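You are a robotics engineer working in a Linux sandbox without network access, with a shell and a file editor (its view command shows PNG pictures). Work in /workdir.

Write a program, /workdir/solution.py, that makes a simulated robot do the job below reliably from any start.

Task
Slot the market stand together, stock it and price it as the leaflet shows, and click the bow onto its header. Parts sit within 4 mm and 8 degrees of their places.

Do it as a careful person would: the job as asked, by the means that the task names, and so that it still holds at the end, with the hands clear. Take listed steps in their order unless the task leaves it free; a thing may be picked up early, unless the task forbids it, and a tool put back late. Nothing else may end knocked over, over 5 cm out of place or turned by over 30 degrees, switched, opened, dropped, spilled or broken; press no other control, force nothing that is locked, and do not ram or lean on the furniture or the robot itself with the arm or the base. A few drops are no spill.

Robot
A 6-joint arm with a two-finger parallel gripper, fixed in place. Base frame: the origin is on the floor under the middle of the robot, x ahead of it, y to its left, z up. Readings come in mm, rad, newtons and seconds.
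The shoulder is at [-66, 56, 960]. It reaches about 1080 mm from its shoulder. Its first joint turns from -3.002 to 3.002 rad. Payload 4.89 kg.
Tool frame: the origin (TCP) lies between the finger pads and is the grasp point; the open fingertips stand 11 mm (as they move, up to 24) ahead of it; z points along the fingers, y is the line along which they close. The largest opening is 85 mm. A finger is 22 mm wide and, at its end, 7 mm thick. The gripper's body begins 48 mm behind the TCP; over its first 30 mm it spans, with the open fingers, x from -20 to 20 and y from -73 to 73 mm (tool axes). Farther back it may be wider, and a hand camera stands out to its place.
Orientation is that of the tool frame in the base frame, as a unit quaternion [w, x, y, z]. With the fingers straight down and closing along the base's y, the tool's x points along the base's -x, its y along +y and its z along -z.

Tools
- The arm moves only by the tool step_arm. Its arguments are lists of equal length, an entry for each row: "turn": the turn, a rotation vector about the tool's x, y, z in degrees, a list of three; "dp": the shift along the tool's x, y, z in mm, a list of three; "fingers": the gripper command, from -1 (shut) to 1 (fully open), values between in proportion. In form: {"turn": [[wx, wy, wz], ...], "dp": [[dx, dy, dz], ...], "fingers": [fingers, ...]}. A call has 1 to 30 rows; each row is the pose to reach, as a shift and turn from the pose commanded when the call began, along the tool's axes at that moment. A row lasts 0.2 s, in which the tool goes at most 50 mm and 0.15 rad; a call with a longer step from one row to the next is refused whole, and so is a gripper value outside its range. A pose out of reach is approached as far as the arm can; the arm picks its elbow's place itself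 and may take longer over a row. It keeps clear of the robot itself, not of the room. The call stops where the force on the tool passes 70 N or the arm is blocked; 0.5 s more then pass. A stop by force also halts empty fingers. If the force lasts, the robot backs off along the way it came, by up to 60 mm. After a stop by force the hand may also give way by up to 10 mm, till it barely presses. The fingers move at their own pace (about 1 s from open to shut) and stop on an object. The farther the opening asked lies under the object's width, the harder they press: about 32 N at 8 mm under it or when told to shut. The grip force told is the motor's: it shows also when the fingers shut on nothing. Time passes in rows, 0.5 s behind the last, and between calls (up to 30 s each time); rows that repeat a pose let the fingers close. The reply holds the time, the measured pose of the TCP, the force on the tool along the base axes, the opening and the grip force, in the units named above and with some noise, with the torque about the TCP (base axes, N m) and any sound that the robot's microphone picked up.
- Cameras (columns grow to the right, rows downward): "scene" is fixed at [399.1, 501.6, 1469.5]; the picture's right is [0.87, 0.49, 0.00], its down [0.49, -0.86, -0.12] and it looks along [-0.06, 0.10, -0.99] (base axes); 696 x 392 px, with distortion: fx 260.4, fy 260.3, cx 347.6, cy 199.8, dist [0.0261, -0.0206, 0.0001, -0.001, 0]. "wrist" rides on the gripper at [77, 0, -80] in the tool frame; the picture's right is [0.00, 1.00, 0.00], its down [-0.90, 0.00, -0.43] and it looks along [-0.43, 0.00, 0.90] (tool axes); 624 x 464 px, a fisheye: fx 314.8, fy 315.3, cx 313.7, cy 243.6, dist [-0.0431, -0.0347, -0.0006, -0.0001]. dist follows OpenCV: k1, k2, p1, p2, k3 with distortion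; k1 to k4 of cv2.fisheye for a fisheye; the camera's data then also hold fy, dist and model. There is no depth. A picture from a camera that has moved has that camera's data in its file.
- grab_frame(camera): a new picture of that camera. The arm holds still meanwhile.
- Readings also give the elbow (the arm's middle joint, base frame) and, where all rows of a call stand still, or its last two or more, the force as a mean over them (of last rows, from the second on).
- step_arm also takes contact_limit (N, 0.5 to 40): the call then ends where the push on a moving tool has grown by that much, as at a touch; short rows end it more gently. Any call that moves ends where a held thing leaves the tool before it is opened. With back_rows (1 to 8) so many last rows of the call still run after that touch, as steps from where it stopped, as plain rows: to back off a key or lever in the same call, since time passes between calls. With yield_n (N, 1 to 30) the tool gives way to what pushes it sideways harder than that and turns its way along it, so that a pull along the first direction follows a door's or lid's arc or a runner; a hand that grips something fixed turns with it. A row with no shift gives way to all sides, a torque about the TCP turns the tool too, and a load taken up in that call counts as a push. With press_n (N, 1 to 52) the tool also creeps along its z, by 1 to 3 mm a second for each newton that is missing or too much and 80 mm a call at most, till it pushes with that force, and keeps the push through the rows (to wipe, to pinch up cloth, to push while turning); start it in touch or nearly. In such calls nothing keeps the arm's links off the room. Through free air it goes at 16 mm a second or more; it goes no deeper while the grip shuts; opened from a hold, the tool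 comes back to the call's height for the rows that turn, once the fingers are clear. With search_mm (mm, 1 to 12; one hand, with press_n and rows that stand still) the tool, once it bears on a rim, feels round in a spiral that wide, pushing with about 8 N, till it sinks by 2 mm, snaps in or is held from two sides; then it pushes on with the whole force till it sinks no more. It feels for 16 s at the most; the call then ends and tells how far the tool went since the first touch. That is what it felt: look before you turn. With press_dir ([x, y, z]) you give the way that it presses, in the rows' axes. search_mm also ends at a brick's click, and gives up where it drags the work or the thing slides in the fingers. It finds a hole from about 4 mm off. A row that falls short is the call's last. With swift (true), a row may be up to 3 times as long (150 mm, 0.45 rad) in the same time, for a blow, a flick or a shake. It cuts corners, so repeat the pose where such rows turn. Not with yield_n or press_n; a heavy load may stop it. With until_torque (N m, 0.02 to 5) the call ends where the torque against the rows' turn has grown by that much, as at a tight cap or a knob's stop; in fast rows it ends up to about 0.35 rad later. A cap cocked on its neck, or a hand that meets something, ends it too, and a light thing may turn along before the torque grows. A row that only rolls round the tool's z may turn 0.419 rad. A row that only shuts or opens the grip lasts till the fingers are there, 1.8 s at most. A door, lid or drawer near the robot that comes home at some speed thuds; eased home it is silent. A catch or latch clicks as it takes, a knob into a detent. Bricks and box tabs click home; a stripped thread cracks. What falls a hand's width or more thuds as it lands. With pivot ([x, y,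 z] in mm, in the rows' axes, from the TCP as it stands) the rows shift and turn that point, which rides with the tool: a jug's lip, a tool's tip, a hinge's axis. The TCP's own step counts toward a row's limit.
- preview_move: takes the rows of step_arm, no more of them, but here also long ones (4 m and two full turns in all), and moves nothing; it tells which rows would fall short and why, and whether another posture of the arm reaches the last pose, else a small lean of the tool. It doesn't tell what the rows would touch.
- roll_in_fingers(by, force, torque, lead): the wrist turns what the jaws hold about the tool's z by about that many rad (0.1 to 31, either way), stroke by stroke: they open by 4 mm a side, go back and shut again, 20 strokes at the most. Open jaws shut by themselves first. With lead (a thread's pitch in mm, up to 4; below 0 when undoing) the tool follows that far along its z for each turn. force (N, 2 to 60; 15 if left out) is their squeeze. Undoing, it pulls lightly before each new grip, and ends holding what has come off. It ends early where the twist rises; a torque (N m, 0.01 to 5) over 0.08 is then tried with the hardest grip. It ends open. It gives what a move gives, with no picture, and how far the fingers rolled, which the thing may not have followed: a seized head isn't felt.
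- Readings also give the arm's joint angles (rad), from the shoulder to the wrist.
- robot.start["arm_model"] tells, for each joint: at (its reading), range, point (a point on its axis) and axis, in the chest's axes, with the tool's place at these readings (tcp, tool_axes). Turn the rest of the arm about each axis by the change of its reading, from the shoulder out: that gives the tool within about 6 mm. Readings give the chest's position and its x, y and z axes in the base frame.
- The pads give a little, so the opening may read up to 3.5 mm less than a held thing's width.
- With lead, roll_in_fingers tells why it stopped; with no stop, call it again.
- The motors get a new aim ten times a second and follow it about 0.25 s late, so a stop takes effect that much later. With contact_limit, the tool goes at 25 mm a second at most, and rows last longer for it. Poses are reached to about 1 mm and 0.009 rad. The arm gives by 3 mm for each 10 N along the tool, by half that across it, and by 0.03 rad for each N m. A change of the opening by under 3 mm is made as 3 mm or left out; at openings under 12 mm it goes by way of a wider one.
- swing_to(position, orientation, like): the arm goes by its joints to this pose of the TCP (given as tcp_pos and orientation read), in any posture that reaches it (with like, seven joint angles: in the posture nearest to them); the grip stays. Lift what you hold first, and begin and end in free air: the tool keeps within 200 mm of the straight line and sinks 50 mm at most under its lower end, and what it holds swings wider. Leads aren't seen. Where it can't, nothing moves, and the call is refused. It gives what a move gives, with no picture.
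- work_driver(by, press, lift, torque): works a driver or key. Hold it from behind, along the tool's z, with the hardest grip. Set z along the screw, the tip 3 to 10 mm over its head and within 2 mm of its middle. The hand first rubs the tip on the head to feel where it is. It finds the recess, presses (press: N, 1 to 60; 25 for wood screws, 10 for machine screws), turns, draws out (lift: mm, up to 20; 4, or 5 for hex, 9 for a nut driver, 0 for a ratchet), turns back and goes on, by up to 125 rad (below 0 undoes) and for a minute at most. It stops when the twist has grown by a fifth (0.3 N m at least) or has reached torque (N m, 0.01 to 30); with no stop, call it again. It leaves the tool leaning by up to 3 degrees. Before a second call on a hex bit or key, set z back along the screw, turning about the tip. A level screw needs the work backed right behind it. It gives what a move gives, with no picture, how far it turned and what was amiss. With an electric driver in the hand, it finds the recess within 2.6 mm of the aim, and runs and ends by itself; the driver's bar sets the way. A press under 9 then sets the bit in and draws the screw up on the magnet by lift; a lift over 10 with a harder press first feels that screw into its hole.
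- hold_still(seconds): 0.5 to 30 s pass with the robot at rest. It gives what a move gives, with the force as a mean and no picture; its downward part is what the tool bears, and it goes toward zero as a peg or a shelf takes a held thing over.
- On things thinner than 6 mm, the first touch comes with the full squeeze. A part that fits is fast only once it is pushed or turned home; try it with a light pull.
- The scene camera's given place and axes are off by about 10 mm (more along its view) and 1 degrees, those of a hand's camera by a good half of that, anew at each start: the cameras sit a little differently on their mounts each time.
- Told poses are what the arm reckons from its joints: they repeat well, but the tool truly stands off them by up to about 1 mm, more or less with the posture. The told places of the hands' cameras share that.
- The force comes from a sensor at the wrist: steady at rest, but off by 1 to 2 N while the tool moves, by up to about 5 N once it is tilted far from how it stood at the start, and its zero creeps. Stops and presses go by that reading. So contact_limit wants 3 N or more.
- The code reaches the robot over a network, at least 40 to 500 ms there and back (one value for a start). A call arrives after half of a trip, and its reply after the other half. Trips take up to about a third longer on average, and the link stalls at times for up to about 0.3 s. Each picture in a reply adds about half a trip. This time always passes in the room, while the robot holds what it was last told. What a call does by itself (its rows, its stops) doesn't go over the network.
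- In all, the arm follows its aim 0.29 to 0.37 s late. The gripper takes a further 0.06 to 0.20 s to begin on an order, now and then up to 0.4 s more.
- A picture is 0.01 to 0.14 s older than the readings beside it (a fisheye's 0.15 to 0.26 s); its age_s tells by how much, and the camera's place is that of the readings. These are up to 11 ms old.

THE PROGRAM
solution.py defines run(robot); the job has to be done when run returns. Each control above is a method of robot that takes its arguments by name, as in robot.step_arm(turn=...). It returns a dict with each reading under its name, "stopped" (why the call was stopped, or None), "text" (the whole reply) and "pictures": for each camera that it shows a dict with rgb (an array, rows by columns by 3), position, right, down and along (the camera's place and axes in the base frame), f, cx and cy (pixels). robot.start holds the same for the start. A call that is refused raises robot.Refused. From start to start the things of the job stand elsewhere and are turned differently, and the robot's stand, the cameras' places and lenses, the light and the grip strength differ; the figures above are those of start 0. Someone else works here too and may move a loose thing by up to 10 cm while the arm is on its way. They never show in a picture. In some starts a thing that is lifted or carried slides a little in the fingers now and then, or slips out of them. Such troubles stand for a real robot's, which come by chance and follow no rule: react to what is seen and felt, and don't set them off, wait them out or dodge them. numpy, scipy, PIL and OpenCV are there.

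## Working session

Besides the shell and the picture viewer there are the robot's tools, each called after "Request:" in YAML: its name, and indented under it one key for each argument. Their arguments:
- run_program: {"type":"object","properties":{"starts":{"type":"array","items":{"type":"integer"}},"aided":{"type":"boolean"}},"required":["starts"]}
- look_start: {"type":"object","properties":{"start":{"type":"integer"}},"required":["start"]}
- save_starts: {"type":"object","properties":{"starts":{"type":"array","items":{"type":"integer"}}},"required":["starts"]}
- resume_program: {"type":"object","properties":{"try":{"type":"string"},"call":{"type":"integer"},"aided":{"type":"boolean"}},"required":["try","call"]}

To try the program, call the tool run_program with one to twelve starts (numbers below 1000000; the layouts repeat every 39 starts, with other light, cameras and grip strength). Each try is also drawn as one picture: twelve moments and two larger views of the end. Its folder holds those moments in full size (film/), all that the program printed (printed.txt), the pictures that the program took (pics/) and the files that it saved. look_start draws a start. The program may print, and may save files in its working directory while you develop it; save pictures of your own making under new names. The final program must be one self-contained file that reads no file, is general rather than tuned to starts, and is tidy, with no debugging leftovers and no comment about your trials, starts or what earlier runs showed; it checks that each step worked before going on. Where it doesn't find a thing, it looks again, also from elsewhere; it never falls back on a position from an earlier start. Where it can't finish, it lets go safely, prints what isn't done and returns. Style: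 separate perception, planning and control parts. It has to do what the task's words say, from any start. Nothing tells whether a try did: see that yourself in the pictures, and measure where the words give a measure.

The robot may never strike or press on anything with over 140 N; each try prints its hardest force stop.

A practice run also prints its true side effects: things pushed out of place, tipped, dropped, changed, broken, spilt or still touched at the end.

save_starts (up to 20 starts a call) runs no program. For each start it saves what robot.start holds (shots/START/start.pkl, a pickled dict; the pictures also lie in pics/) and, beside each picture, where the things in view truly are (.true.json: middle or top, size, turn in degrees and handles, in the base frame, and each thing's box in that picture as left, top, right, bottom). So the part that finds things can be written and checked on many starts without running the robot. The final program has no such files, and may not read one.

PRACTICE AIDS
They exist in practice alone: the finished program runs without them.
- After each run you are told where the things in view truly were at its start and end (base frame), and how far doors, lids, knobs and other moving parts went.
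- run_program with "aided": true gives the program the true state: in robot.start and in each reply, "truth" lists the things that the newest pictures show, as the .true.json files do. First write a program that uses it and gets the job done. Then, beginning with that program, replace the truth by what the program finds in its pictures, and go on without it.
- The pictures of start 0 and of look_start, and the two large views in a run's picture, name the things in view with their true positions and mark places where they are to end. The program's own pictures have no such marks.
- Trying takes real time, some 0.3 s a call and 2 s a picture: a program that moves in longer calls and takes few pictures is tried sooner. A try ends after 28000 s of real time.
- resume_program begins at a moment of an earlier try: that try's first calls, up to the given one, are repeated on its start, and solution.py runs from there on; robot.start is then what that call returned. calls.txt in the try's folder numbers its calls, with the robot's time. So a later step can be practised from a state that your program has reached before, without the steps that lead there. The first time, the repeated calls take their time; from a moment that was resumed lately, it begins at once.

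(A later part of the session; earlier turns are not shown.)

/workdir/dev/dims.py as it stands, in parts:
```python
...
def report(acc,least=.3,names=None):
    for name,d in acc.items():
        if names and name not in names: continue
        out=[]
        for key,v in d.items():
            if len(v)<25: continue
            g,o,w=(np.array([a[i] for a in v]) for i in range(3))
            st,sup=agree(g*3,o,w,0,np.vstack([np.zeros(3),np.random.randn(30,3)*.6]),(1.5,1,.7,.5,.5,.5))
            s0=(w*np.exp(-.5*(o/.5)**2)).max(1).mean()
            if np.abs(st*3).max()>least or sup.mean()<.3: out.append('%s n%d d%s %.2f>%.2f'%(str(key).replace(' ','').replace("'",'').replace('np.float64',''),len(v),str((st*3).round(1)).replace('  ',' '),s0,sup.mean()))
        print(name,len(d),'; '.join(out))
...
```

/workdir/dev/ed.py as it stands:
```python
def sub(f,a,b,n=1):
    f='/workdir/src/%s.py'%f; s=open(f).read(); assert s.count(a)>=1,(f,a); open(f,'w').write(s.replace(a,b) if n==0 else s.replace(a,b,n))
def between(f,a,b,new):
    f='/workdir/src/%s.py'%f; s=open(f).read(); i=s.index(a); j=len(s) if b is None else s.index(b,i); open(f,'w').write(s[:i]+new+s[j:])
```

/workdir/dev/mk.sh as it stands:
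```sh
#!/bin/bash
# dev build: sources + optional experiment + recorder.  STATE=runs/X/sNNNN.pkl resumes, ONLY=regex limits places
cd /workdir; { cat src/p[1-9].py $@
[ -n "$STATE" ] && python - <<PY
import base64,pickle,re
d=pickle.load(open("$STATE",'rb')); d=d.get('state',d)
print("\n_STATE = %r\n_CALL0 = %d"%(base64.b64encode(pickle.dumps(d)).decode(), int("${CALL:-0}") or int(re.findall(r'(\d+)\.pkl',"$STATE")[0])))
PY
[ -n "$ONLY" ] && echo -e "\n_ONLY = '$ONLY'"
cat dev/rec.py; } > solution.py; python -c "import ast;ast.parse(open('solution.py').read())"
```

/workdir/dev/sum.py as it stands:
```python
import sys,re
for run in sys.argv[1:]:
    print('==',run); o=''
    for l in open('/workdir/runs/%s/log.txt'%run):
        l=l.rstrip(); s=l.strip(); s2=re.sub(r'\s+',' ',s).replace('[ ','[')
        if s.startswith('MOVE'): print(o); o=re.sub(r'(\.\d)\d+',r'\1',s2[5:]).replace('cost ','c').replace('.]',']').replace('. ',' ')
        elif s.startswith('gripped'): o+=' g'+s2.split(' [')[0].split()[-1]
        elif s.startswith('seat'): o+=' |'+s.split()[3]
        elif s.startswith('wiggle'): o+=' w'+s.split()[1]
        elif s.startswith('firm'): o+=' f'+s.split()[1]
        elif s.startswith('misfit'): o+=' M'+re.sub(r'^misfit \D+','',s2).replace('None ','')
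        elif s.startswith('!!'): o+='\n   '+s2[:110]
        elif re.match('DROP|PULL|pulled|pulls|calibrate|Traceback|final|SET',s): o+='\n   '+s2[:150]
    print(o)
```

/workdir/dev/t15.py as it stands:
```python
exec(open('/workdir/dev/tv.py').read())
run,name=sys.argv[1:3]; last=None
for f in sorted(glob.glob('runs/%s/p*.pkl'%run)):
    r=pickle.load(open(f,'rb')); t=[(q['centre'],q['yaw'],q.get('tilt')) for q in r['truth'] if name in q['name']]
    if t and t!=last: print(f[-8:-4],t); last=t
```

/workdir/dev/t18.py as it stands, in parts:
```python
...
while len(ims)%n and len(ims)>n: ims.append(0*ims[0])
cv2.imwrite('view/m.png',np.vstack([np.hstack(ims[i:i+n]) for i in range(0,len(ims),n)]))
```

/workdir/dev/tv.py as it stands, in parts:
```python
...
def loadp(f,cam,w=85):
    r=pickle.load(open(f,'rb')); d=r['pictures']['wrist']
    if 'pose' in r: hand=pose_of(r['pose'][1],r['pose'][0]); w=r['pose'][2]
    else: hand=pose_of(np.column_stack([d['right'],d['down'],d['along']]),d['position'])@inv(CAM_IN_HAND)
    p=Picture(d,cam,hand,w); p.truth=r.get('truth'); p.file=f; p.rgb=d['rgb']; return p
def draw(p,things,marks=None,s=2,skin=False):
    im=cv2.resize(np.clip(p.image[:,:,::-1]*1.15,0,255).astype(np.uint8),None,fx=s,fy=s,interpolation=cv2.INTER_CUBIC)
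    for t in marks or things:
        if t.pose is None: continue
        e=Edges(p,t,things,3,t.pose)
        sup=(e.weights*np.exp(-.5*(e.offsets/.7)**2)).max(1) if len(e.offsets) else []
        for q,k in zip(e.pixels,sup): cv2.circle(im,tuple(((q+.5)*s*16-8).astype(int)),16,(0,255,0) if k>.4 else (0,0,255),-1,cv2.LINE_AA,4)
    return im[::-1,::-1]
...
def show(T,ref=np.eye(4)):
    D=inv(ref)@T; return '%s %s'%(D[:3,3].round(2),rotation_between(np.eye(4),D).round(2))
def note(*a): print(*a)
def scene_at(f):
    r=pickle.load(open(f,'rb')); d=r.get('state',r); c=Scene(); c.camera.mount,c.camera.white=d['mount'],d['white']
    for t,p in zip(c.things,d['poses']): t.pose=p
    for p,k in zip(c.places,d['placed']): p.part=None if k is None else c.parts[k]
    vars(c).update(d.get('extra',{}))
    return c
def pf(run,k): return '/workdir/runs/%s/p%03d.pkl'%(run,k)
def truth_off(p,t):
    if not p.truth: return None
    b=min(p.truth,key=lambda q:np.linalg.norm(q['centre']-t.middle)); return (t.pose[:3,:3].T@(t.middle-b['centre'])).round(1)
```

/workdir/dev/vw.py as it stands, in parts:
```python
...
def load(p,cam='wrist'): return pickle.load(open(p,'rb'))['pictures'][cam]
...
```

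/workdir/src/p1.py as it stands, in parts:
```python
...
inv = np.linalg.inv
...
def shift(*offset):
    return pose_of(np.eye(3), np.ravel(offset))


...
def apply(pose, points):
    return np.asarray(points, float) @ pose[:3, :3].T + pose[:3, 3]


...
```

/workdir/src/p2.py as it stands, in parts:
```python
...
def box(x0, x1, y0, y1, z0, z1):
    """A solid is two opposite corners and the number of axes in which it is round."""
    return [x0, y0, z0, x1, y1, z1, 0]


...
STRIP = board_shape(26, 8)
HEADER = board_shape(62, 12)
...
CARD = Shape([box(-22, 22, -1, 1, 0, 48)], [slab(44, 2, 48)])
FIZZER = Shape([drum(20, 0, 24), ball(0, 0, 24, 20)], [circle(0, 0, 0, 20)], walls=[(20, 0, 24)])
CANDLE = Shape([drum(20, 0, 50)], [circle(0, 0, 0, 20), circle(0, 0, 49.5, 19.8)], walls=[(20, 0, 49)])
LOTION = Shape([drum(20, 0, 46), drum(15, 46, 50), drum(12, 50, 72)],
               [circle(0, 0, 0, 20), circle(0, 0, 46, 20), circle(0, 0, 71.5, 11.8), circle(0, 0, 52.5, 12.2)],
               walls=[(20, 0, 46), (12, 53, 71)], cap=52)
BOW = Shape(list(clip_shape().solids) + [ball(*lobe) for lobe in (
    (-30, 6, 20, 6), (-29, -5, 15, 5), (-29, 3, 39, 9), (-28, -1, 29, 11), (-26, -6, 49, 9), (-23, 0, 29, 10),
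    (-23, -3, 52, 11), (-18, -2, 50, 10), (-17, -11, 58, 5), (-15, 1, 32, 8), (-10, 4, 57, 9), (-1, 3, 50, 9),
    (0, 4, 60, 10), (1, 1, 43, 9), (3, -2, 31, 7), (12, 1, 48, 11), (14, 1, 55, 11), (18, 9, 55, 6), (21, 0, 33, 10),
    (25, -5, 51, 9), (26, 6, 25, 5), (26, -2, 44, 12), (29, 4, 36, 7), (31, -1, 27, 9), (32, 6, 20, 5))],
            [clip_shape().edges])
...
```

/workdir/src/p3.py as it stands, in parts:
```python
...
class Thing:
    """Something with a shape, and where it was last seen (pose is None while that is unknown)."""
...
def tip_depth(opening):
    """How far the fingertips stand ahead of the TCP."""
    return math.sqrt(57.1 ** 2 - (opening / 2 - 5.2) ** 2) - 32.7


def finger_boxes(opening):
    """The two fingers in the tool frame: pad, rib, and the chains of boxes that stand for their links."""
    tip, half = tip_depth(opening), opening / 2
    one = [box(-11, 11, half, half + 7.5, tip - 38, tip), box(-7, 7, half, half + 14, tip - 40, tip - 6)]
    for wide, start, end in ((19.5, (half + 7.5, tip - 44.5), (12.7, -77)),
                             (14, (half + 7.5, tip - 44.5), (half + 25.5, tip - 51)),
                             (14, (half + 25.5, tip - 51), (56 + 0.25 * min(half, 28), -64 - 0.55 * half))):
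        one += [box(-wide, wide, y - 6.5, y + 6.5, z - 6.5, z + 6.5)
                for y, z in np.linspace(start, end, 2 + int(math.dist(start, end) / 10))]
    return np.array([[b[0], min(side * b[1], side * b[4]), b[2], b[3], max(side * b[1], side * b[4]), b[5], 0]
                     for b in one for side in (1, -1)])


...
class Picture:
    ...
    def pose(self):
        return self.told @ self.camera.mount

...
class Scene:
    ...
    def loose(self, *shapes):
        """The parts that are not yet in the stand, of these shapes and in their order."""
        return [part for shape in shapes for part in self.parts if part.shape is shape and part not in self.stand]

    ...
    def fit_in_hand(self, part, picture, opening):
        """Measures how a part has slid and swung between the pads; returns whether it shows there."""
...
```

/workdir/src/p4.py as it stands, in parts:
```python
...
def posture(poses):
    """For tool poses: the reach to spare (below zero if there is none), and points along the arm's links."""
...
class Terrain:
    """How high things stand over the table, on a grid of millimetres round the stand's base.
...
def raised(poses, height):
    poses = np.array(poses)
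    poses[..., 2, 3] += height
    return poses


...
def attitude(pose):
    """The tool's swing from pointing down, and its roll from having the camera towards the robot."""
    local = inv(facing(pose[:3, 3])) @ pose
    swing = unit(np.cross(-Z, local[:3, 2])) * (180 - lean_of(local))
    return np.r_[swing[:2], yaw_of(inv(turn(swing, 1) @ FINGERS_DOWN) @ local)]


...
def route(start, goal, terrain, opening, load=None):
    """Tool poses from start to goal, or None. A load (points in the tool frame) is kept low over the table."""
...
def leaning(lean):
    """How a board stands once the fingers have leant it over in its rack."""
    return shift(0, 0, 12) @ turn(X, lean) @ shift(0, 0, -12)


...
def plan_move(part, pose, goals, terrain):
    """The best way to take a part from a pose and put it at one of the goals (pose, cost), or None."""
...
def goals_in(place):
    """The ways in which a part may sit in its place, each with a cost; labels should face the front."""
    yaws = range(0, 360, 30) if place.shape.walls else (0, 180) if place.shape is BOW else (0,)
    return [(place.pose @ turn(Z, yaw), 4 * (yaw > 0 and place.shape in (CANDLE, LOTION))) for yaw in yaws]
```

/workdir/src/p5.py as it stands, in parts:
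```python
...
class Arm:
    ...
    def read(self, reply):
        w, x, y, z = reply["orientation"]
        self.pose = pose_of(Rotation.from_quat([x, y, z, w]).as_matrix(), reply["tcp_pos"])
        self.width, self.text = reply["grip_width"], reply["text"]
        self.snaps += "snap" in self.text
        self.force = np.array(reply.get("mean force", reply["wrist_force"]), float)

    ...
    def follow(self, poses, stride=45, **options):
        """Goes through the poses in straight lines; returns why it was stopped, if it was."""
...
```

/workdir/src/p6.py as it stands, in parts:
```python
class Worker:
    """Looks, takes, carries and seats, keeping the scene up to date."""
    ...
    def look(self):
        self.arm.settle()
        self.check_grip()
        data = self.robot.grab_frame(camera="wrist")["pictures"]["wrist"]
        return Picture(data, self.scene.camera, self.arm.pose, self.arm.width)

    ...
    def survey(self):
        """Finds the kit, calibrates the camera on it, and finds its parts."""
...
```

```bash
cd /workdir && python dev/sum.py 034_start1201 034_start1220 034_start1270 034_start1315 034_start1351 034_start1401 034_start1442 034_start1452 | grep '==\|strip\|header\|bow\|pull\|PULL\|SET\|!!\|DROP' | grep -v 'no way\|snap' | cut -c1-175 | sed 's/np.float64//g'
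```

```text
== 034_start1201
   SET not done name strip it would not go in
   pulls [(100.0, 0, 0), (102.0, 20, 0), (104.0, 40, 0), (107.0, 0, 35), (109.0, 20, 35), (111.0, 40, 35)]
   pulls [(100.0, 0, 0), (107.0, 0, 35)]
   SET not done header it would not go in
   SET not done bow what it rests on is missing
== 034_start1220
name strip c5.7 [0 0 19] 0 20.0 [0 -0 -70]
   SET name strip the fingers met something
name strip c5.6 [-10 0 14] 6 14.9 [2 5 -69]
   SET name strip the fingers met something
name strip c5.6 [-10 0 14] 6 14.9 [2 5 -69] g6.0 |0.2 f0.2 M0.73 0.87 [-0.1 -0.8 0.9] [-0.6 0. 0. ]
   pulls [((1.3601214794444485), 0, 0)]
   pulls [((1.4186538527304466), 0, 0)]
header c1.4 [-4 0 37] 0 20.0 [8 29 -75] g6.0 |-0.4 f-0.4 M0.82 0.86 [0.3 0.3 0.3] [-0. 0. -0.2]
bow c5.0 [0 -9 39] 0.0 85 [91 -25 15] g66.0
== 034_start1270
name strip c6.2 [-18 0 19] 0 20.0 [0 -0 -65] g6.0 |19.1 w15.5 w3.9 f0.2 M0.76 0.88 [-0.1 -0.7 0.7] [-0.7 -0.1 0.2]
   pulls [((0.4995118702502315), 0, 0)]
   pulls [((0.49964482425448675), 0, 0)]
header c0.5 [0 0 36] 0 20.0 [0 -0 -72] g6.0 |22.1 w15.5 w6.9 f-2.1 M0.84 0.88 [-0.1 0.2 0.3] [0.1 -0.1 -0. ]
bow c0.1 [0 0 29] 0 85 [-0 0 17] g65.3
== 034_start1315
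name strip c5.9 [-9 0 19] 0 20.0 [1 5 -74] g6.0 |0.4 f0.4 M0.81 0.84 [-0.5 -0.4 0.3] [-0.5 0. 0.1]
   pulls [((0.5455794942203549), 0, 0)]
   pulls [((0.548557256737767), 0, 0)]
header c0.5 [0 0 36] 0 20.0 [0 -0 -78] g6.0 |-4.0 f-4.2 M0.74 0.81 [-0.3 0.1 -0.5] [0.1 -0.2 0.1]
bow c0.1 [0 0 29] 0 85 [0 -0 12] g64.7 |12.9 w12.9 w12.9 |12.7 w9.6 w2.6
== 034_start1351
name strip c5.6 [0 0 19] 0 20.0 [0 -0 -64]
   SET name strip the fingers met something
name strip c6.5 [-9 0 19] 3 21.4 [0 -0 -64] g6.0 |19.4 w16.0 w3.8 f0.3 M0.76 0.84 [0.6 -0.3 0.4] [-0.7 -0.1 0. ]
   pulls [((1.2498659283420643), 0, 0)]
   pulls [((1.2527765044124104), 0, 0)]
header c1.3 [-2 0 36] 0 20.0 [3 9 -71] g6.0 |-1.7 f-1.7 M0.87 0.86 [-0.3 0.6 -0.3] [-0. -0.1 -0.2]
bow c3.8 [0 9 36] 0.0 85 [75 -27 20] g65.5 |14.9 w15.0 w14.8 |9.6 w9.8 w9.8 f8.8 |8.9 w8.8 w8.7 f6.7 |14.0 w14.0 w14.0 |13.9 w13.8 w14.0 |13.8 w13.9 w14.0 |9.4 w9.1 w9.2 f7.5 
   SET bow it does not go into its place
   !! call 668 1041.2 [543.1, 292.9, 790.6] 64.4 stopped in row 24: the held thing left the tool; the commanded p
   DROP bow [423.7 -105.6 40.4] [-56.5 83.8 -79. ]
bow c6.2 [0 -4 37] 0.0 85 [66 -24 20] g65.1 |11.9 w12.0 w12.0 |12.2 w12.4 w12.1 |12.1 w12.3 w12.3 |11.6 w11.6 w11.7 |12.0 w12.1 w12.0 |12.3 w12.1 w12.0 |12.2 w12.2 w12.3 |3.4
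== 034_start1401
name strip c5.7 [0 0 19] 0 20.0 [0 -0 -71] g6.0 |14.2 w9.7 w4.6 f0.1 M0.77 0.85 [0.4 -0.1 0.1] [-0.7 -0.2 0. ]
   pulls [((0.5350772774732395), 0, 0)]
   pulls [((0.537459947458626), 0, 0)]
header c0.5 [0 0 36] 0 20.0 [0 -0 -77] g6.0 |13.8 w7.9 w3.3 f-4.4 M0.86 0.86 [-0.5 0.1 -0.6] [-0.1 -0. -0.1]
bow c5.3 [0 3 36] 0.0 85 [58 -15 14] g64.4 |11.4 w9.3 w4.5 f3.7 f2.8
== 034_start1442
name strip c7.3 [-9 0 19] 0 20.0 [-1 -5 98]
   SET name strip the fingers met something
name strip c7.4 [1 0 14] 6 12 [-1 -5 97] g6.1 |0.4 f0.4 M0.80 0.83 [0.4 -0.7 0.4] [-0.7 -0. -0.1]
   pulls [(100.0, 0, 0), ((8.347553245588136), 20, 0), ((7.882868325437542), 40, 0), (107.0, 0, 35)]
   PULL middle shelf 40 cost 0.5 g55.9
   pulled 0.7242190837860107 [0. -38. 0.] [0. 0. 0.2] [-0.6 0.4 0. ] [0. 0. 0.2]
   !! call 247 396.6 [288.8, 921.9, 815.9] 0.0 stopped in row 5: the held thing left the tool; the commanded pose
   DROP back shelf [-330.9 120.9 35.6] [-3.3 -6.5 163.2]
   SET back shelf it slipped out of the fingers
   !! call 248 397.8 [288.8, 921.9, 858.4] 0.0 stopped in row 2: the held thing left the tool; the commanded pose
   SET back shelf stopped in row 2: the held thing left the tool; the commanded pose is now the measured one
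   SET green lotion it is not where it was seen
   pulls [((4.114330755417213), 0, 0)]
header c4.1 [0 0 36] 6 30.4 [0 -0 95] g6.1 |-0.4 f-0.4 M0.81 0.9 [-0.2 -0.1 -0.3] [-0.1 0. -0. ]
bow c4.7 [0 -9 38] 0.0 85 [90 -8 5] g65.7 |3.9 f3.6 f2.4 f2.5 f2.5 |17.1 w17.0 w17.0 |17.1 w16.8 w16.9 |4.1
== 034_start1452
name strip c6.1 [-18 0 19] 0 20.0 [0 -0 -62]
   SET name strip the fingers met something
name strip c6.5 [-9 0 19] 3 21.4 [0 -0 -63] g6.0 |19.3 w14.6 w1.7 f-0.3 M0.75 0.82 [0.4 -0.2 0.5] [-0.7 0. -0.1]
   pulls [((0.47994724841241077), 0, 0)]
   SET blue lotion it is not where it was seen
   pulls [((0.48178288463824576), 0, 0)]
header c0.5 [0 0 36] 0 20.0 [0 -0 -70] g6.0 |22.3 w17.7 w12.6 |0.1 f-2.7 M0.85 0.88 [-0.6 -0.3 0.1] [0. -0.1 0.1]
bow c0.1 [0 0 29] 0 85 [-0 0 20] g65.2 |3.8
```

```bash
cd /workdir && cat > dev/t22.py <<'EOF'
exec(open('/workdir/dev/tv.py').read())
run='034_start1502'; c=scene_at(pf(run,99)); p=loadp(pf(run,99),c.camera); h=c.parts[-2]; pl=c.places[-2]
T=Terrain(c.base,c.tray,[t for t in c.things if t is not h]); plan=plan_move(h,h.pose,goals_in(pl),T)
g=h.pose@leaning(plan.lean)@plan.grip; st=shift(16*(h.pose@leaning(plan.lean))[:3,2])@g
r=route(st,raised(plan.goal@plan.grip,45),T,6,apply(inv(plan.grip),h.shape.skin))
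B=c.base.pose
print(show(c.tray.pose,B),show(c.leaflet.pose,B))
for q in r[::3]: print(show(q@inv(plan.grip),B),q[:3,3].round(), posture(q)[0].round())
for k in (97,98,99,100,101):
    t=pickle.load(open(pf(run,k),'rb'))['truth']; print(k,[(q['name'][:12],q['centre'],q['yaw']) for q in t if 'board' in q['name'] or 'base' in q['name']])
EOF
python dev/t22.py; sed -n '583,586p' runs/034_start1502/calls.txt | cut -c1-300
```

```text
[318.98  39.22   0.  ] [0.   0.   2.86] [-209.35  160.24    0.  ] [ 0.    0.   -0.44]
[312.57 177.27  28.27] [5.22 0.12 2.73] [827. 513. 848.] 10.0
[309.93 142.64  28.27] [5.22 0.11 2.4 ] [801. 491. 848.] 44.0
[307.29 108.02  28.27] [5.22 0.09 2.04] [775. 468. 848.] 79.0
[304.65  73.4   28.27] [5.22 0.08 1.65] [748. 445. 848.] 113.0
[302.01  38.77  28.27] [5.22 0.06 1.23] [722. 422. 848.] 147.0
[299.38   4.15  28.27] [5.22 0.04 0.78] [696. 400. 848.] 182.0
[296.75 -30.47  32.89] [5.22 0.01 0.29] [670. 377. 853.] 204.0
[275.34 -31.99  86.85] [4.86 0.12 0.31] [654. 391. 907.] 201.0
[244.59 -16.97 124.6 ] [4.31 0.25 0.57] [643. 424. 945.] 183.0
[213.88  -1.95 142.58] [3.75 0.35 0.77] [632. 456. 963.] 164.0
[183.21  13.07 144.3 ] [3.2 0.4 0.9] [621. 489. 964.] 150.0
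[152.59  28.1  165.33] [2.65 0.42 0.97] [611. 522. 986.] 128.0
[122.01  43.13 201.58] [2.11 0.41 0.96] [ 600.  554. 1022.] 97.0
[ 91.47  58.17 201.83] [1.57 0.35 0.88] [ 589.  587. 1022.] 81.0
[ 60.96  73.22 210.23] [1.03 0.27 0.72] [ 578.  620. 1031.] 60.0
[ 30.48  88.28 246.22] [0.51 0.15 0.47] [ 567.  652. 1067.] 26.0
[  0.04 103.36 246.5 ] [ 0.   -0.    0.15] [ 557.  685. 1067.] 6.0
97 [('plywood stan', [483.0, 611.0, 769.0], -45.0), ('pink header ', [831.0, 518.0, 799.0], -42.0)]
98 [('plywood stan', [483.0, 611.0, 769.0], -45.0), ('pink header ', [831.0, 518.0, 799.0], -42.0)]
99 [('plywood stan', [483.0, 611.0, 769.0], -45.0), ('pink header ', [831.0, 518.0, 799.0], -42.0)]
100 [('plywood stan', [469.0, 649.0, 769.0], -36.0), ('pink header ', [887.0, 198.0, 763.0], 144.0)]
101 [('plywood stan', [469.0, 649.0, 769.0], -36.0), ('pink header ', [887.0, 198.0, 763.0], 144.0)]
583 888.2 s step_arm
584 891.2 s step_arm
585 892.3 s step_arm
586 895.8 s step_arm
```

```bash
cd /workdir && cat > dev/t23.py <<'EOF'
import sys,re,glob
# forces round the grip and lift of a part
name=sys.argv[1]
for run in sys.argv[2:]:
    L=open('runs/%s/log.txt'%run).read().split('\n'); S={int(l.split()[0]):l for l in open('runs/%s/steps.txt'%run)}
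    for i,l in enumerate(L):
        if l.startswith('  gripped '+name):
            k=[int(m.split()[3]) for m in L[i-4:i] if m.startswith('   pic')][-1]; mv=[m for m in L[:i] if m.startswith('MOVE') or m.startswith('PULL')][-1]
            print(run[4:],re.sub(r'\s+',' ',mv.split(']')[1][:4]) if 'MOVE' in mv else 'pull',*[re.sub(r'\s+','',' '.join(re.findall(r'\[[^\]]*\]',S[j])[3:4])) for j in (k-1,k+2,k+3,k+4,k+5) if j in S])
EOF
python dev/t23.py header $(ls runs | grep '^034\|^029'); python dev/t23.py 'name strip' $(ls runs | grep '^034')
```

```text
start1056  0 2 [-1.3,-0.6,-0.6] [-1.1,-0.5,-0.8] [-1.6,-0.4,-2.1] [-0.8,-1.0,-2.2] [-0.5,-0.4,-1.4]
start1068  9 3 [0.4,1.2,1.1] [2.4,1.4,1.7] [0.8,0.7,-1.3] [0.5,0.9,-0.1] [0.4,0.6,0.2]
start1220  0 2 [1.1,0.2,0.1] [1.5,0.2,0.5] [1.6,0.7,-1.1] [0.8,0.6,-1.3] [1.8,0.4,-1.1]
start1270  0 2 [0.5,0.4,-0.2] [0.5,1.1,-0.5] [-0.2,0.3,-1.5] [0.2,0.2,-1.7] [0.2,0.3,-1.6]
start1315  0 2 [0.8,0.4,0.4] [0.6,0.4,2.6] [0.2,0.3,-1.1] [0.3,0.3,-0.9] [0.8,0.0,-1.1]
start1351  0 2 [-0.1,0.3,0.3] [-0.2,0.5,0.3] [-0.2,0.0,-0.9] [-0.3,0.2,-1.2] [0.0,-0.4,-0.7]
start1401  0 2 [0.5,-0.5,1.2] [1.0,-0.4,1.2] [-0.1,-0.5,0.2] [0.2,-0.7,-0.2] [0.0,-0.5,0.4]
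start1442  6 3 [0.5,0.8,1.5] [2.2,2.4,4.1] [0.8,1.2,-0.3] [0.7,0.9,-0.3] [0.7,0.7,-0.1]
start1452  0 2 [-1.0,-0.4,0.1] [-1.3,-1.4,0.0] [-1.1,-0.6,-1.7] [-0.8,-1.2,-1.1] [-1.1,-0.7,-0.9]
start1502  6 3 [0.0,0.5,0.1] [1.3,1.2,0.3] [0.0,0.2,-1.3] [0.3,0.8,-1.2] [8.2,-13.4,5.1]
start1220  6 1 [0.1,-0.2,0.9] [-1.9,-0.3,4.7] [0.2,0.0,-0.3] [0.3,0.2,-0.7] [1.1,0.0,-0.1]
start1270  0 2 [-0.2,0.1,0.3] [0.0,-0.3,2.6] [0.1,-0.1,-0.8] [-0.5,0.3,-1.0] [-0.1,0.2,-0.3]
start1315  0 2 [-0.3,0.2,0.7] [0.3,1.6,3.5] [-0.5,0.3,-0.5] [-0.8,0.2,-0.3] [-0.3,0.4,-0.4]
start1351  3 2 [0.0,0.5,4.1] [-0.1,0.0,0.2] [0.0,0.3,-0.7] [-0.7,0.6,-0.5] [-0.2,-0.2,-0.6]
start1401  0 2 [0.1,0.3,0.5] [-2.0,-0.6,6.2] [-0.4,0.2,0.1] [-0.3,0.0,-0.4] [-0.3,0.2,-0.3]
start1442  6 1 [-0.5,-0.2,0.8] [1.2,1.6,3.0] [-0.4,-0.1,-0.5] [-0.6,-0.5,-0.5] [0.0,-0.2,0.1]
start1452  3 2 [-0.3,-0.5,1.9] [0.0,-0.6,-0.9] [-1.2,-0.2,-1.2] [-0.3,-0.4,-1.5] [0.6,0.2,-0.8]
start1502  6 1 [-0.4,0.3,3.0] [-1.1,-2.0,3.9] [0.1,0.4,-0.6] [-0.2,0.3,-0.8] [0.1,0.2,-0.6]
start1551  6 1 [-0.8,0.0,2.4] [-1.4,-1.2,4.0] [-0.3,-1.2,-1.3] [0.2,0.0,-0.9] [0.0,-0.1,-0.4]
```

```bash
cd /workdir && cat > dev/x1.py <<'EOF'

def run(robot):
    w = Worker(robot); w.survey(); a = w.arm; a.opening = 0; c = w.scene; h = c.parts[-2]; pl = c.places[-2]
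    T = Terrain(c.base, c.tray, [t for t in c.things if t is not h]); plan = plan_move(h, h.pose, goals_in(pl), T)
    r = route(a.aim, raised(plan.goal @ plan.grip, 45), T, 6, apply(inv(plan.grip), h.shape.skin))
    w.look()
    for k in range(1, 19, 3):
        a.follow(r[k:k + 3], 24); w.look(); note(a.force)
EOF
STATE=runs/034_start1502/p099.pkl CALL=582 dev/mk.sh dev/x1.py
```

```text
(no output)
```

Request:
resume_program:
  try: "034_start1502"
  call: 582
  aided: true

```text
start 1502: the program ran to its end; ended at 898 s after 20 calls; force stops 0; side effects: stand header is still touched; picture: runs/035_start1502/film.png
truly, at the start (base frame, mm): plywood stand base middle [509.0, 637.0, 769.0], turned -45.0 degrees; stepped side middle [621.0, 476.0, 884.0], turned -42.0 degrees; stepped side middle [648.0, 452.0, 884.0], turned -42.0 degrees; pink header board middle [830.0, 517.0, 799.0], turned -42.0 degrees; teal name strip middle [811.0, 496.0, 781.0], turned -42.0 degrees; white stand shelf middle [191.0, 810.0, 783.0], turned -44.0 degrees; pink bath fizzer middle [703.0, 343.0, 790.0], turned -42.0 degrees; blue bath fizzer middle [749.0, 301.0, 790.0], turned -42.0 degrees; yellow bath fizzer middle [657.0, 384.0, 790.0], turned -42.0 degrees; yellow price card middle [658.0, 308.0, 792.0], turned -42.0 degrees; white stand shelf middle [250.0, 871.0, 783.0], turned -44.0 degrees; green votive candle middle [793.0, 350.0, 793.0], turned -42.0 degrees; orange votive candle middle [701.0, 433.0, 793.0], turned -42.0 degrees; purple votive candle middle [747.0, 392.0, 793.0], turned -42.0 degrees; green price card middle [700.0, 270.0, 792.0], turned -42.0 degrees; white stand shelf middle [309.0, 933.0, 783.0], turned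 -44.0 degrees
truly, at the end (base frame, mm): plywood stand base middle [483.0, 611.0, 769.0], turned -45.0 degrees; stepped side middle [403.0, 689.0, 883.0], turned -45.0 degrees; stepped side middle [563.0, 532.0, 883.0], turned -45.0 degrees; pink header board middle [672.0, 381.0, 809.0], turned -44.0 degrees; teal name strip middle [410.0, 537.0, 794.0], turned -45.0 degrees; white stand shelf middle [438.0, 565.0, 815.0], turned -45.0 degrees; pink bath fizzer middle [382.0, 619.0, 835.0], turned 16.0 degrees; blue bath fizzer middle [419.0, 583.0, 835.0], turned 76.0 degrees; yellow bath fizzer middle [456.0, 546.0, 835.0], turned 16.0 degrees; yellow price card middle [488.0, 504.0, 836.0], turned -44.0 degrees; white stand shelf middle [481.0, 609.0, 850.0], turned -45.0 degrees; green votive candle middle [425.0, 663.0, 872.0], turned -43.0 degrees; orange votive candle middle [462.0, 628.0, 872.0], turned -45.0 degrees; purple votive candle middle [499.0, 591.0, 872.0], turned -44.0 degrees; green price card middle [533.0, 550.0, 871.0], turned -45.0 degrees; white stand shelf middle [525.0, 654.0, 885.0], turned -44.0 degrees
calls 602 pics 7 cpu 1 time 898.0
```

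```bash
cd /workdir && grep -v pic runs/035_start1502/log.txt | tr '\n' ' '; python dev/t15.py 035_start1502 header; cat > dev/pm.py <<'EOF'
exec(open('/workdir/dev/tv.py').read())
# usage: run k k k : plain pictures, with the outlines of the named things if N is set
run=sys.argv[1]; ims=[]; S=float(os.environ.get('S',.7))
for k in map(int,sys.argv[2:]):
    c=scene_at(pf(run,k)); p=loadp(pf(run,k),c.camera); ts=[t for t in c.things if any(n in t.name for n in os.environ.get('N','#').split(',')) and t.pose is not None]
    im=draw(p,c.things,ts or [Thing('',CARD)],S).copy(); cv2.putText(im,str(k),(5,20),0,.7,(255,255,0),2); ims.append(im)
n=3 if len(ims)!=4 else 2
while len(ims)%n and len(ims)>n: ims.append(0*ims[0])
cv2.imwrite('view/m.png',np.vstack([np.hstack(ims[i:i+n]) for i in range(0,len(ims),n)]))
EOF
N=tray python dev/pm.py 035_start1502 0 1 2 3 4 6
```

```text
[ 1.8  1.7 -0.1] [ 1.5  2.2 -0. ] [ 1.4  1.5 -0.4] [ 0.7  1.2 -0.7] [ 1.   1.9 -0.5] [0.9 1.2 0.7] p000 [([830.0, 517.0, 804.0], -42.0, 5)]
p001 [([804.0, 495.0, 804.0], -42.0, 6)]
p002 [([778.0, 472.0, 804.0], -43.0, 6)]
p003 [([751.0, 449.0, 804.0], -43.0, 6)]
p004 [([725.0, 426.0, 804.0], -44.0, 6)]
p005 [([699.0, 404.0, 804.0], -44.0, 6)]
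p006 [([672.0, 381.0, 809.0], -44.0, 6)]
```

View /workdir/view/m.png

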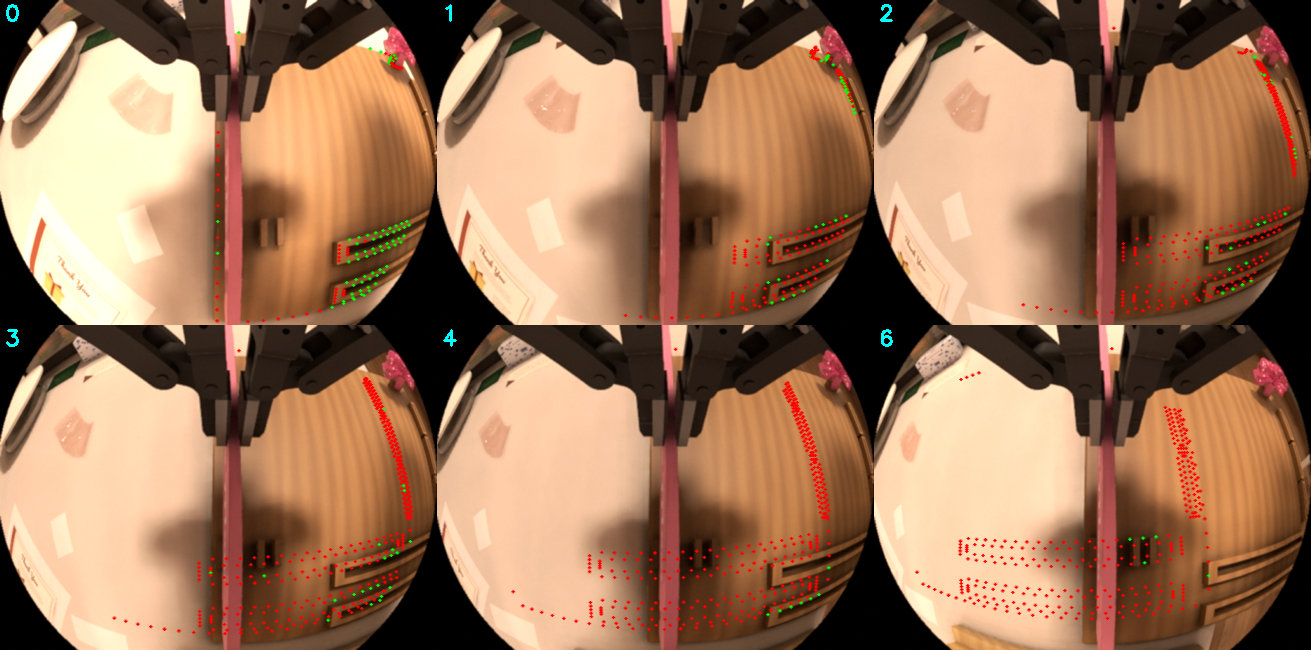

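```bash
cd /workdir && cat > dev/t24.py <<'EOF'
exec(open('/workdir/dev/tv.py').read())
import re
# at the first in-hand picture of each carry: model minus truth, and what the fit corrected
for run in sys.argv[1:]:
    L=open('runs/%s/log.txt'%run).read().split('\n'); first=False; o=[]
    for i,l in enumerate(L):
        if l.startswith('MOVE'): name=l[5:].split(' cost')[0]; first=True
        if 'in hand' in l and first:
            first=False; k=[int(m.split()[1]) for m in L[i-3:i] if m.startswith('   pic')][-1]
            c=scene_at(pf(run,k)); p=loadp(pf(run,k),c.camera); t=min([t for t in c.parts if t.pose is not None],key=lambda t:(t.name!=name,np.linalg.norm(t.middle-p.hand[:3,3])))
            d=truth_off(p,t); fitd=np.array(re.findall(r'-?\d+\.\d*',l)[1:7],float)
            if (np.abs(d).max()>2.2 and np.abs(d).max()<28) or np.abs(fitd).max()>2.2: o.append('%s p%d true%s fit%s %s'%(name,k,d if np.abs(d).max()<28 else '?',fitd[[0,2,4]],l.split()[2]))
    print(run,*o,sep='\n   ')
EOF
python dev/t24.py $(ls runs | grep '^034\|^029\|^028') | sed 's/  */ /g'
```

```text
028_start1017
 name strip p25 true[0. 0.4 2.7] fit[ 0. -1.5 0.4] 0.79
028_start1029
029_start1056
 pink fizzer p45 true[1.7 2.7 0.3] fit[ 0.8 -1.3 1.6] 0.66
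 blue fizzer p49 true[0.7 3. 0.4] fit[ 0.7 -1. 0.8] 0.60
 yellow fizzer p53 true[0.9 3.6 0.1] fit[ 0.9 -1.1 1.5] 0.61
029_start1068
 bow p94 true? fit[0.1 0.2 3.4] 0.37
034_start1201
 middle shelf p30 true[ 0.5 -0.8 -0.3] fit[0.8 2.3 0.1] 0.31
 pink fizzer p34 true[ 2.3 1.7 -0. ] fit[ 1.4 -0.8 2.8] 0.62
 yellow card p74 true[-0.2 -0.7 -2.8] fit[ 0.1 -0. 0.6] 0.86
034_start1220
 pink fizzer p52 true[ 1.5 2.7 -0.5] fit[ 0.5 -1.9 1.8] 0.67
 blue fizzer p56 true[-0.1 3.1 -0.7] fit[ 0.8 -2.1 1.4] 0.68
 yellow fizzer p60 true[-0.3 4.3 0.5] fit[ 1.5 -1.3 2.5] 0.69
 green candle p64 true[-1.1 2.3 0.4] fit[-0.4 -0.2 -0.5] 0.56
 yellow card p92 true[-0.2 0.8 -3.1] fit[-1.2 -1.4 0.5] 0.77
 green card p100 true[-2.4 1. -2.4] fit[ 0.2 -0.2 0.1] 0.79
034_start1270
 blue fizzer p42 true[-3.2 3.4 -0.1] fit[ 2.3 -0.3 3.7] 0.46
 yellow fizzer p46 true[-0.5 3.5 0.1] fit[ 0.5 -1. 3.2] 0.53
034_start1315
 blue fizzer p42 true[ 2.3 0.9 -0.3] fit[ 1.1 -1.7 1. ] 0.70
 header p95 true[-0.3 -0.2 -0.1] fit[-0. 4.3 -0.6] 0.63
 bow p99 true? fit[1.1 1.2 2.9] 0.59
034_start1351
 pink fizzer p48 true[ 3.4 1.6 -0.3] fit[ 1.6 -1.3 3.3] 0.61
 blue fizzer p52 true[ 2.2 2.7 -0.1] fit[ 1.6 -1.8 1.5] 0.54
 yellow fizzer p56 true[ 0.9 3.5 -0.1] fit[ 1.6 -1.4 1.4] 0.66
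 bow p100 true? fit[ 5.7 -13.7 4.3] 0.32
034_start1401
 pink fizzer p41 true[ 1.9 2.2 -0.4] fit[ 1.6 -1.5 3.3] 0.56
 yellow fizzer p49 true[-0.5 1.8 -0.4] fit[ 1.6 -1.3 3. ] 0.62
 header p89 true[ 1.1 0.2 -0.1] fit[ 0. 3.8 -0.8] 0.76
034_start1442
 back shelf p63 true[-0.8 -0.8 -2.8] fit[-0.3 -3.6 -1.6] 0.62
 blue fizzer p72 true[-0.7 -1. -0.2] fit[-0.9 -2.4 0. ] 0.62
034_start1452
 blue fizzer p49 true[-1.9 2.3 0.6] fit[ 0.9 -1. 2.3] 0.62
 yellow fizzer p53 true[-0.5 2.6 -0. ] fit[ 1.5 -1.2 2.9] 0.70
034_start1502
 pink fizzer p52 true[ 1. 0.9 -0.1] fit[ 0. -0.9 2.3] 0.46
 blue fizzer p56 true[-0.3 -0.6 3.5] fit[-0.3 1.9 -0.6] 0.52
034_start1551
 blue fizzer p49 true[ 1. 2.6 -0.5] fit[ 1.2 -1.9 0.8] 0.70
 yellow fizzer p60 true[-0.9 3.1 0.1] fit[ 0.9 -1.7 1.1] 0.74
 purple candle p72 true[-2.3 1.1 -0.6] fit[-0.1 -0.1 -1.5] 0.57
 pink lotion p89 true[-8.3 5.7 11.2] fit[-0.3 -1. -0.1] 0.18
```

```bash
cd /workdir && cat > dev/t25.py <<'EOF'
exec(open('/workdir/dev/tv.py').read())
# usage: run:k:name ... : in-hand fit, drawn
ims=[]
for a in sys.argv[1:]:
    run,k,name=a.split(':')[:3]; k=int(k); c=scene_at(pf(run,k)); p=loadp(pf(run,k),c.camera); w=pickle.load(open(pf(run,k),'rb'))['pose'][2]
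    t=min([t for t in c.parts if t.pose is not None and name in t.name],key=lambda t:np.linalg.norm(t.middle-p.hand[:3,3]))
    if run.startswith('035'): t.pose=p.hand@inv(loadp(pf('034_start1502',99),c.camera).hand)@t.pose@leaning(6)
    c.fit_in_hand(t,p,w); print(a,truth_off(p,t))
    im=draw(p,c.things,[t],1.5)[:640,218:718].copy(); cv2.putText(im,a[9:],(5,20),0,.7,(255,255,0),2); ims.append(im)
n=min(4,len(ims))
while len(ims)%n: ims.append(0*ims[0])
cv2.imwrite('view/m.png',np.vstack([np.hstack(ims[i:i+n]) for i in range(0,len(ims),n)]))
EOF
python dev/t25.py 034_start1315:95:header 035_start1502:0:header 034_start1551:89:"pink lotion" 034_start1351:100:bow
```

```text
  in hand 0.63 [-0.    0.25  4.31] [ 0.07 -0.58  0.09] 0.63
034_start1315:95:header [-0.4 -0.5 -4.4]
  in hand 0.46 [-0.34  0.97 15.09] [ 0.24 -0.93  0.53] 0.46
035_start1502:0:header [-1.7 -0.3 -0.1]
  in hand 0.18 [-0.29 -0.14 -1.03] [ 0.02 -0.11 -0.  ] 0.05
034_start1551:89:pink lotion [-8.3  5.7 11.2]
  in hand 0.32 [  5.75  -0.09 -13.75] [ 0.03  4.32 -0.06] 0.32
034_start1351:100:bow [  2.7 -19.5  69.9]
```

View /workdir/view/m.png

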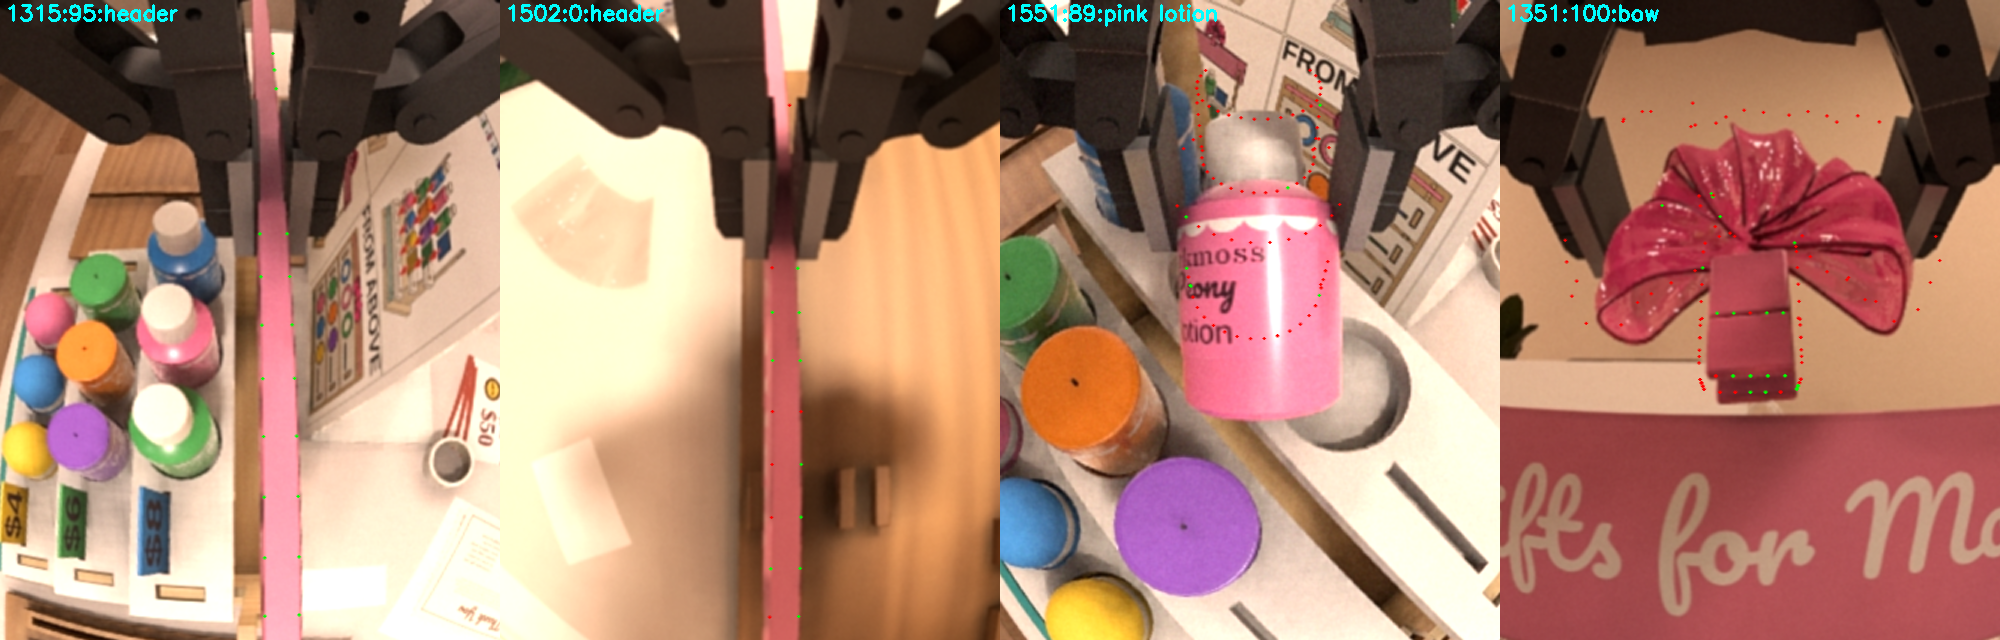

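```bash
cd /workdir && python dev/t15.py 034_start1551 header | cut -c1-80;  python dev/t15.py 034_start1551 'yellow bath' | cut -c1-80 | head -4; python dev/t15.py 034_start1551 'blue price' | cut -c1-80|head -5; grep -n 'FILL\|SET' runs/034_start1551/log.txt | sed -n '8,12p;16,28p' | cut -c1-70;  grep 'pic \(5[0-7]\|8[5-9]\|9[0-7]\) ' runs/034_start1551/log.txt | awk '{printf "%s:%s ",$2,$4}'; echo; for r in 1220 1351 1442 1452 1502; do k=$(grep -B2 -m1 'fingers met' runs/034_start$r/log.txt | grep pic | awk '{print $4}'); awk -v k=$k '$1==k+1 || $1==k+2' runs/034_start$r/steps.txt | cut -c1-150 | sed 's/  */ /g'; done
```

```text
p000 [([781.0, 593.0, 799.0], -50.0, 0)]
p024 [([782.0, 594.0, 799.0], -50.0, 1)]
p025 [([781.0, 593.0, 799.0], -50.0, 0)]
p089 [([760.0, 639.0, 799.0], -44.0, 5)]
p152 [([761.0, 640.0, 799.0], -44.0, 5)]
p153 [([762.0, 641.0, 799.0], -44.0, 5)]
p000 [([591.0, 485.0, 790.0], -50.0, 0)]
p047 [([643.0, 448.0, 790.0], -51.0, 0)]
p049 [([631.0, 469.0, 790.0], -59.0, 0)]
p060 [([399.0, 624.0, 853.0], -23.0, 0)]
172:FILL blue fizzer after call 254
189:FILL yellow fizzer after call 280
193:SET yellow fizzer it is not where it was seen
218:FILL green candle after call 333
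235:FILL orange candle after call 359
315:SET pink lotion it is not in its place
324:SET pink lotion there is no way to take it
325:SET pink lotion there is no way to take it
326:SET pink lotion there is no way to take it
327:SET pink lotion there is no way to take it
328:SET pink lotion there is no way to take it
329:SET not done pink lotion it would not go in
330:FILL green lotion after call 523
334:SET green lotion it is not where it was seen
352:SET green lotion it slipped out of the fingers
377:FILL yellow card after call 613
381:SET yellow card it is not where it was seen
402:SET yellow card it was not found
50:280 51:284 52:288 53:292 54:296 55:300 56:304 57:308 85:463 86:473 87:477 88:481 89:489 90:499 91:503 92:507 93:511 94:515 95:519 96:523 97:527 
102 180.4 rows 1 [-0.7 1. 3.5] [ 0.1 -0.1 0.1] -0.53 -> [684.6, 552.2, 854.0] [0.6, 0.2, 0.7] [-0.01, 0.11, 0.04] 20.4 0.0 
103 183.1 rows 7 [-0. -0.2 42. ] [ 0. -0. -0.] -0.53 {'contact_limit': 5} -> [685.1, 552.5, 816.5] [0.4, -0.5, 1.3] [0.11, 0.03, 0.03] 20.4 0.0 stopp
112 180.4 rows 1 [-0.3 0.2 3.3] [-0.1 0.1 0.2] -0.53 -> [608.1, 578.0, 854.0] [-0.2, 0.1, 0.5] [0.0, -0.04, 0.02] 19.6 0.0 
113 183.1 rows 7 [-0. -0.3 42. ] [-0. 0. 0.] -0.53 {'contact_limit': 5} -> [608.3, 578.5, 815.5] [-0.3, -0.1, 0.9] [0.04, -0.05, 0.02] 19.6 0.1 sto
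111 179.3 rows 1 [0.2 0.8 3.1] [ 0.1 -0.1 -0.1] -0.53 -> [788.1, 542.4, 853.4] [-0.7, -0.1, 0.3] [0.0, -0.1, 0.01] 19.8 0.0 
112 182.1 rows 7 [ 3.7 0.4 41.8] [-0. 0. -0.] -0.53 {'contact_limit': 5} -> [788.5, 542.8, 815.6] [-0.8, -0.6, 1.6] [0.09, -0.13, 0.0] 19.8 0.1 stop
102 189.8 rows 1 [-0.6 0.4 2.4] [0.3 0.1 0.2] -0.53 -> [596.3, 584.7, 853.2] [-0.4, 0.4, -0.5] [-0.05, -0.05, 0.0] 20.4 0.1 
103 192.7 rows 7 [-0. -0.2 42. ] [0. 0. 0.] -0.53 {'contact_limit': 5} -> [596.1, 585.5, 815.4] [-0.5, -0.1, 0.2] [0.01, -0.07, 0.01] 20.4 0.1 stoppe
110 171.4 rows 1 [0.2 0.7 2.5] [-0.1 -0.2 0.1] -0.53 -> [808.2, 498.0, 852.1] [0.0, -0.1, 0.0] [0.01, 0.02, -0.02] 19.9 0.0 
111 173.9 rows 7 [ 3.7 0.2 41.8] [ 0. -0. -0.] -0.53 {'contact_limit': 5} -> [808.7, 498.0, 815.6] [0.4, -0.4, 0.2] [0.05, 0.04, -0.01] 19.9 0.0 stop
```

```bash
cd /workdir && python - <<'EOF'
exec(open('/workdir/dev/ed.py').read())
sub('p3','''one += [box(-wide, wide, y - 6.5, y + 6.5, z - 6.5, z + 6.5)''','''one += [box(-wide, wide, y - 6.5, y + 6.5, z - 6.5, z + 8.5)''')
EOF
cat > dev/t26.py <<'EOF'
exec(open('/workdir/dev/tv.py').read())
def tl(T): return '(%d,%d,%d)'%tuple(attitude(T))
for run in sys.argv[1:]:
  f=sorted(glob.glob('runs/%s/s0*.pkl'%run))[2]
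  for name,k in (('strip',2),('header',-2)):
    for tray in (0,20,35,45):
      for stand in ((0,) if k==2 else (0,40)):
        c=scene_at(f); t=c.parts[k]; pl=c.places[k]; G=pl.pose@shift(0,-stand,0)
        for x in [c.tray]+c.loose(STRIP,HEADER,CARD,FIZZER,CANDLE,LOTION,BOW): x.pose=shift(-tray*c.tray.pose[:3,1])@x.pose
        T=Terrain(c.base,c.tray,[x for x in c.things if x is not t] if k==2 else [c.leaflet]); p=plan_move(t,t.pose,[(G,0)],T)
        print(run,name,tray,stand,None if p is None else ('c%.1f'%p.cost,apply(p.grip,[0,0,tip_depth(p.width)]).round(),int(p.lean),round(p.opening),tl(t.pose@leaning(p.lean)@p.grip),round(float(posture(t.pose@leaning(p.lean)@p.grip)[0])),round(float(posture(raised(G@p.grip,47))[0]))))
      if run!=sys.argv[1]: break
EOF
python dev/t26.py 034_start1201 034_start1220 034_start1502 034_start1442; grep -n 'def posture' -A3 src/p4.py | head -3
```

```text
034_start1201 strip 0 0 None
034_start1201 strip 20 0 ('c8.2', array([ 2.,  0., 14.]), 6, 12, '(7,-8,-100)', 20, 165)
034_start1201 strip 35 0 ('c7.5', array([ 2.,  0., 14.]), 6, 12, '(7,-8,-100)', 35, 165)
034_start1201 strip 45 0 ('c7.5', array([ 2.,  0., 14.]), 6, 12, '(7,-8,-100)', 45, 165)
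034_start1201 header 0 0 None
034_start1201 header 0 40 None
034_start1201 header 20 0 None
034_start1201 header 20 40 None
034_start1201 header 35 0 None
034_start1201 header 35 40 None
034_start1201 header 45 0 None
034_start1201 header 45 40 ('c7.7', array([-45.,   0.,  38.]), 12, 41, '(4,36,77)', 11, 8)
034_start1220 strip 0 0 ('c6.7', array([ 0.,  0., 21.]), 0, 20, '(0,0,-94)', 86, 176)
034_start1220 header 0 0 ('c1.4', array([16.,  0., 37.]), 0, 20, '(-2,24,-96)', 41, 21)
034_start1220 header 0 40 ('c0.5', array([-1.,  0., 36.]), 0, 20, '(0,4,-94)', 54, 22)
034_start1502 strip 0 0 ('c6.8', array([ 0.,  0., 21.]), 0, 20, '(1,-4,73)', 27, 146)
034_start1502 header 0 0 None
034_start1502 header 0 40 ('c3.5', array([-1.,  0., 36.]), 6, 30, '(4,6,73)', 17, 9)
034_start1442 strip 0 0 ('c7.4', array([ 1.,  0., 14.]), 6, 12, '(6,-3,79)', 44, 146)
034_start1442 header 0 0 None
034_start1442 header 0 40 ('c3.9', array([ 0.,  0., 36.]), 6, 30, '(5,1,79)', 13, 7)
17:def posture(poses):
18-    """For tool poses: the reach to spare (below zero if there is none), and points along the arm's links."""
19-    along, wrist = poses[..., :3, 2], poses[..., :3, 3] - HAND * poses[..., :3, 2] - SHOULDER
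```

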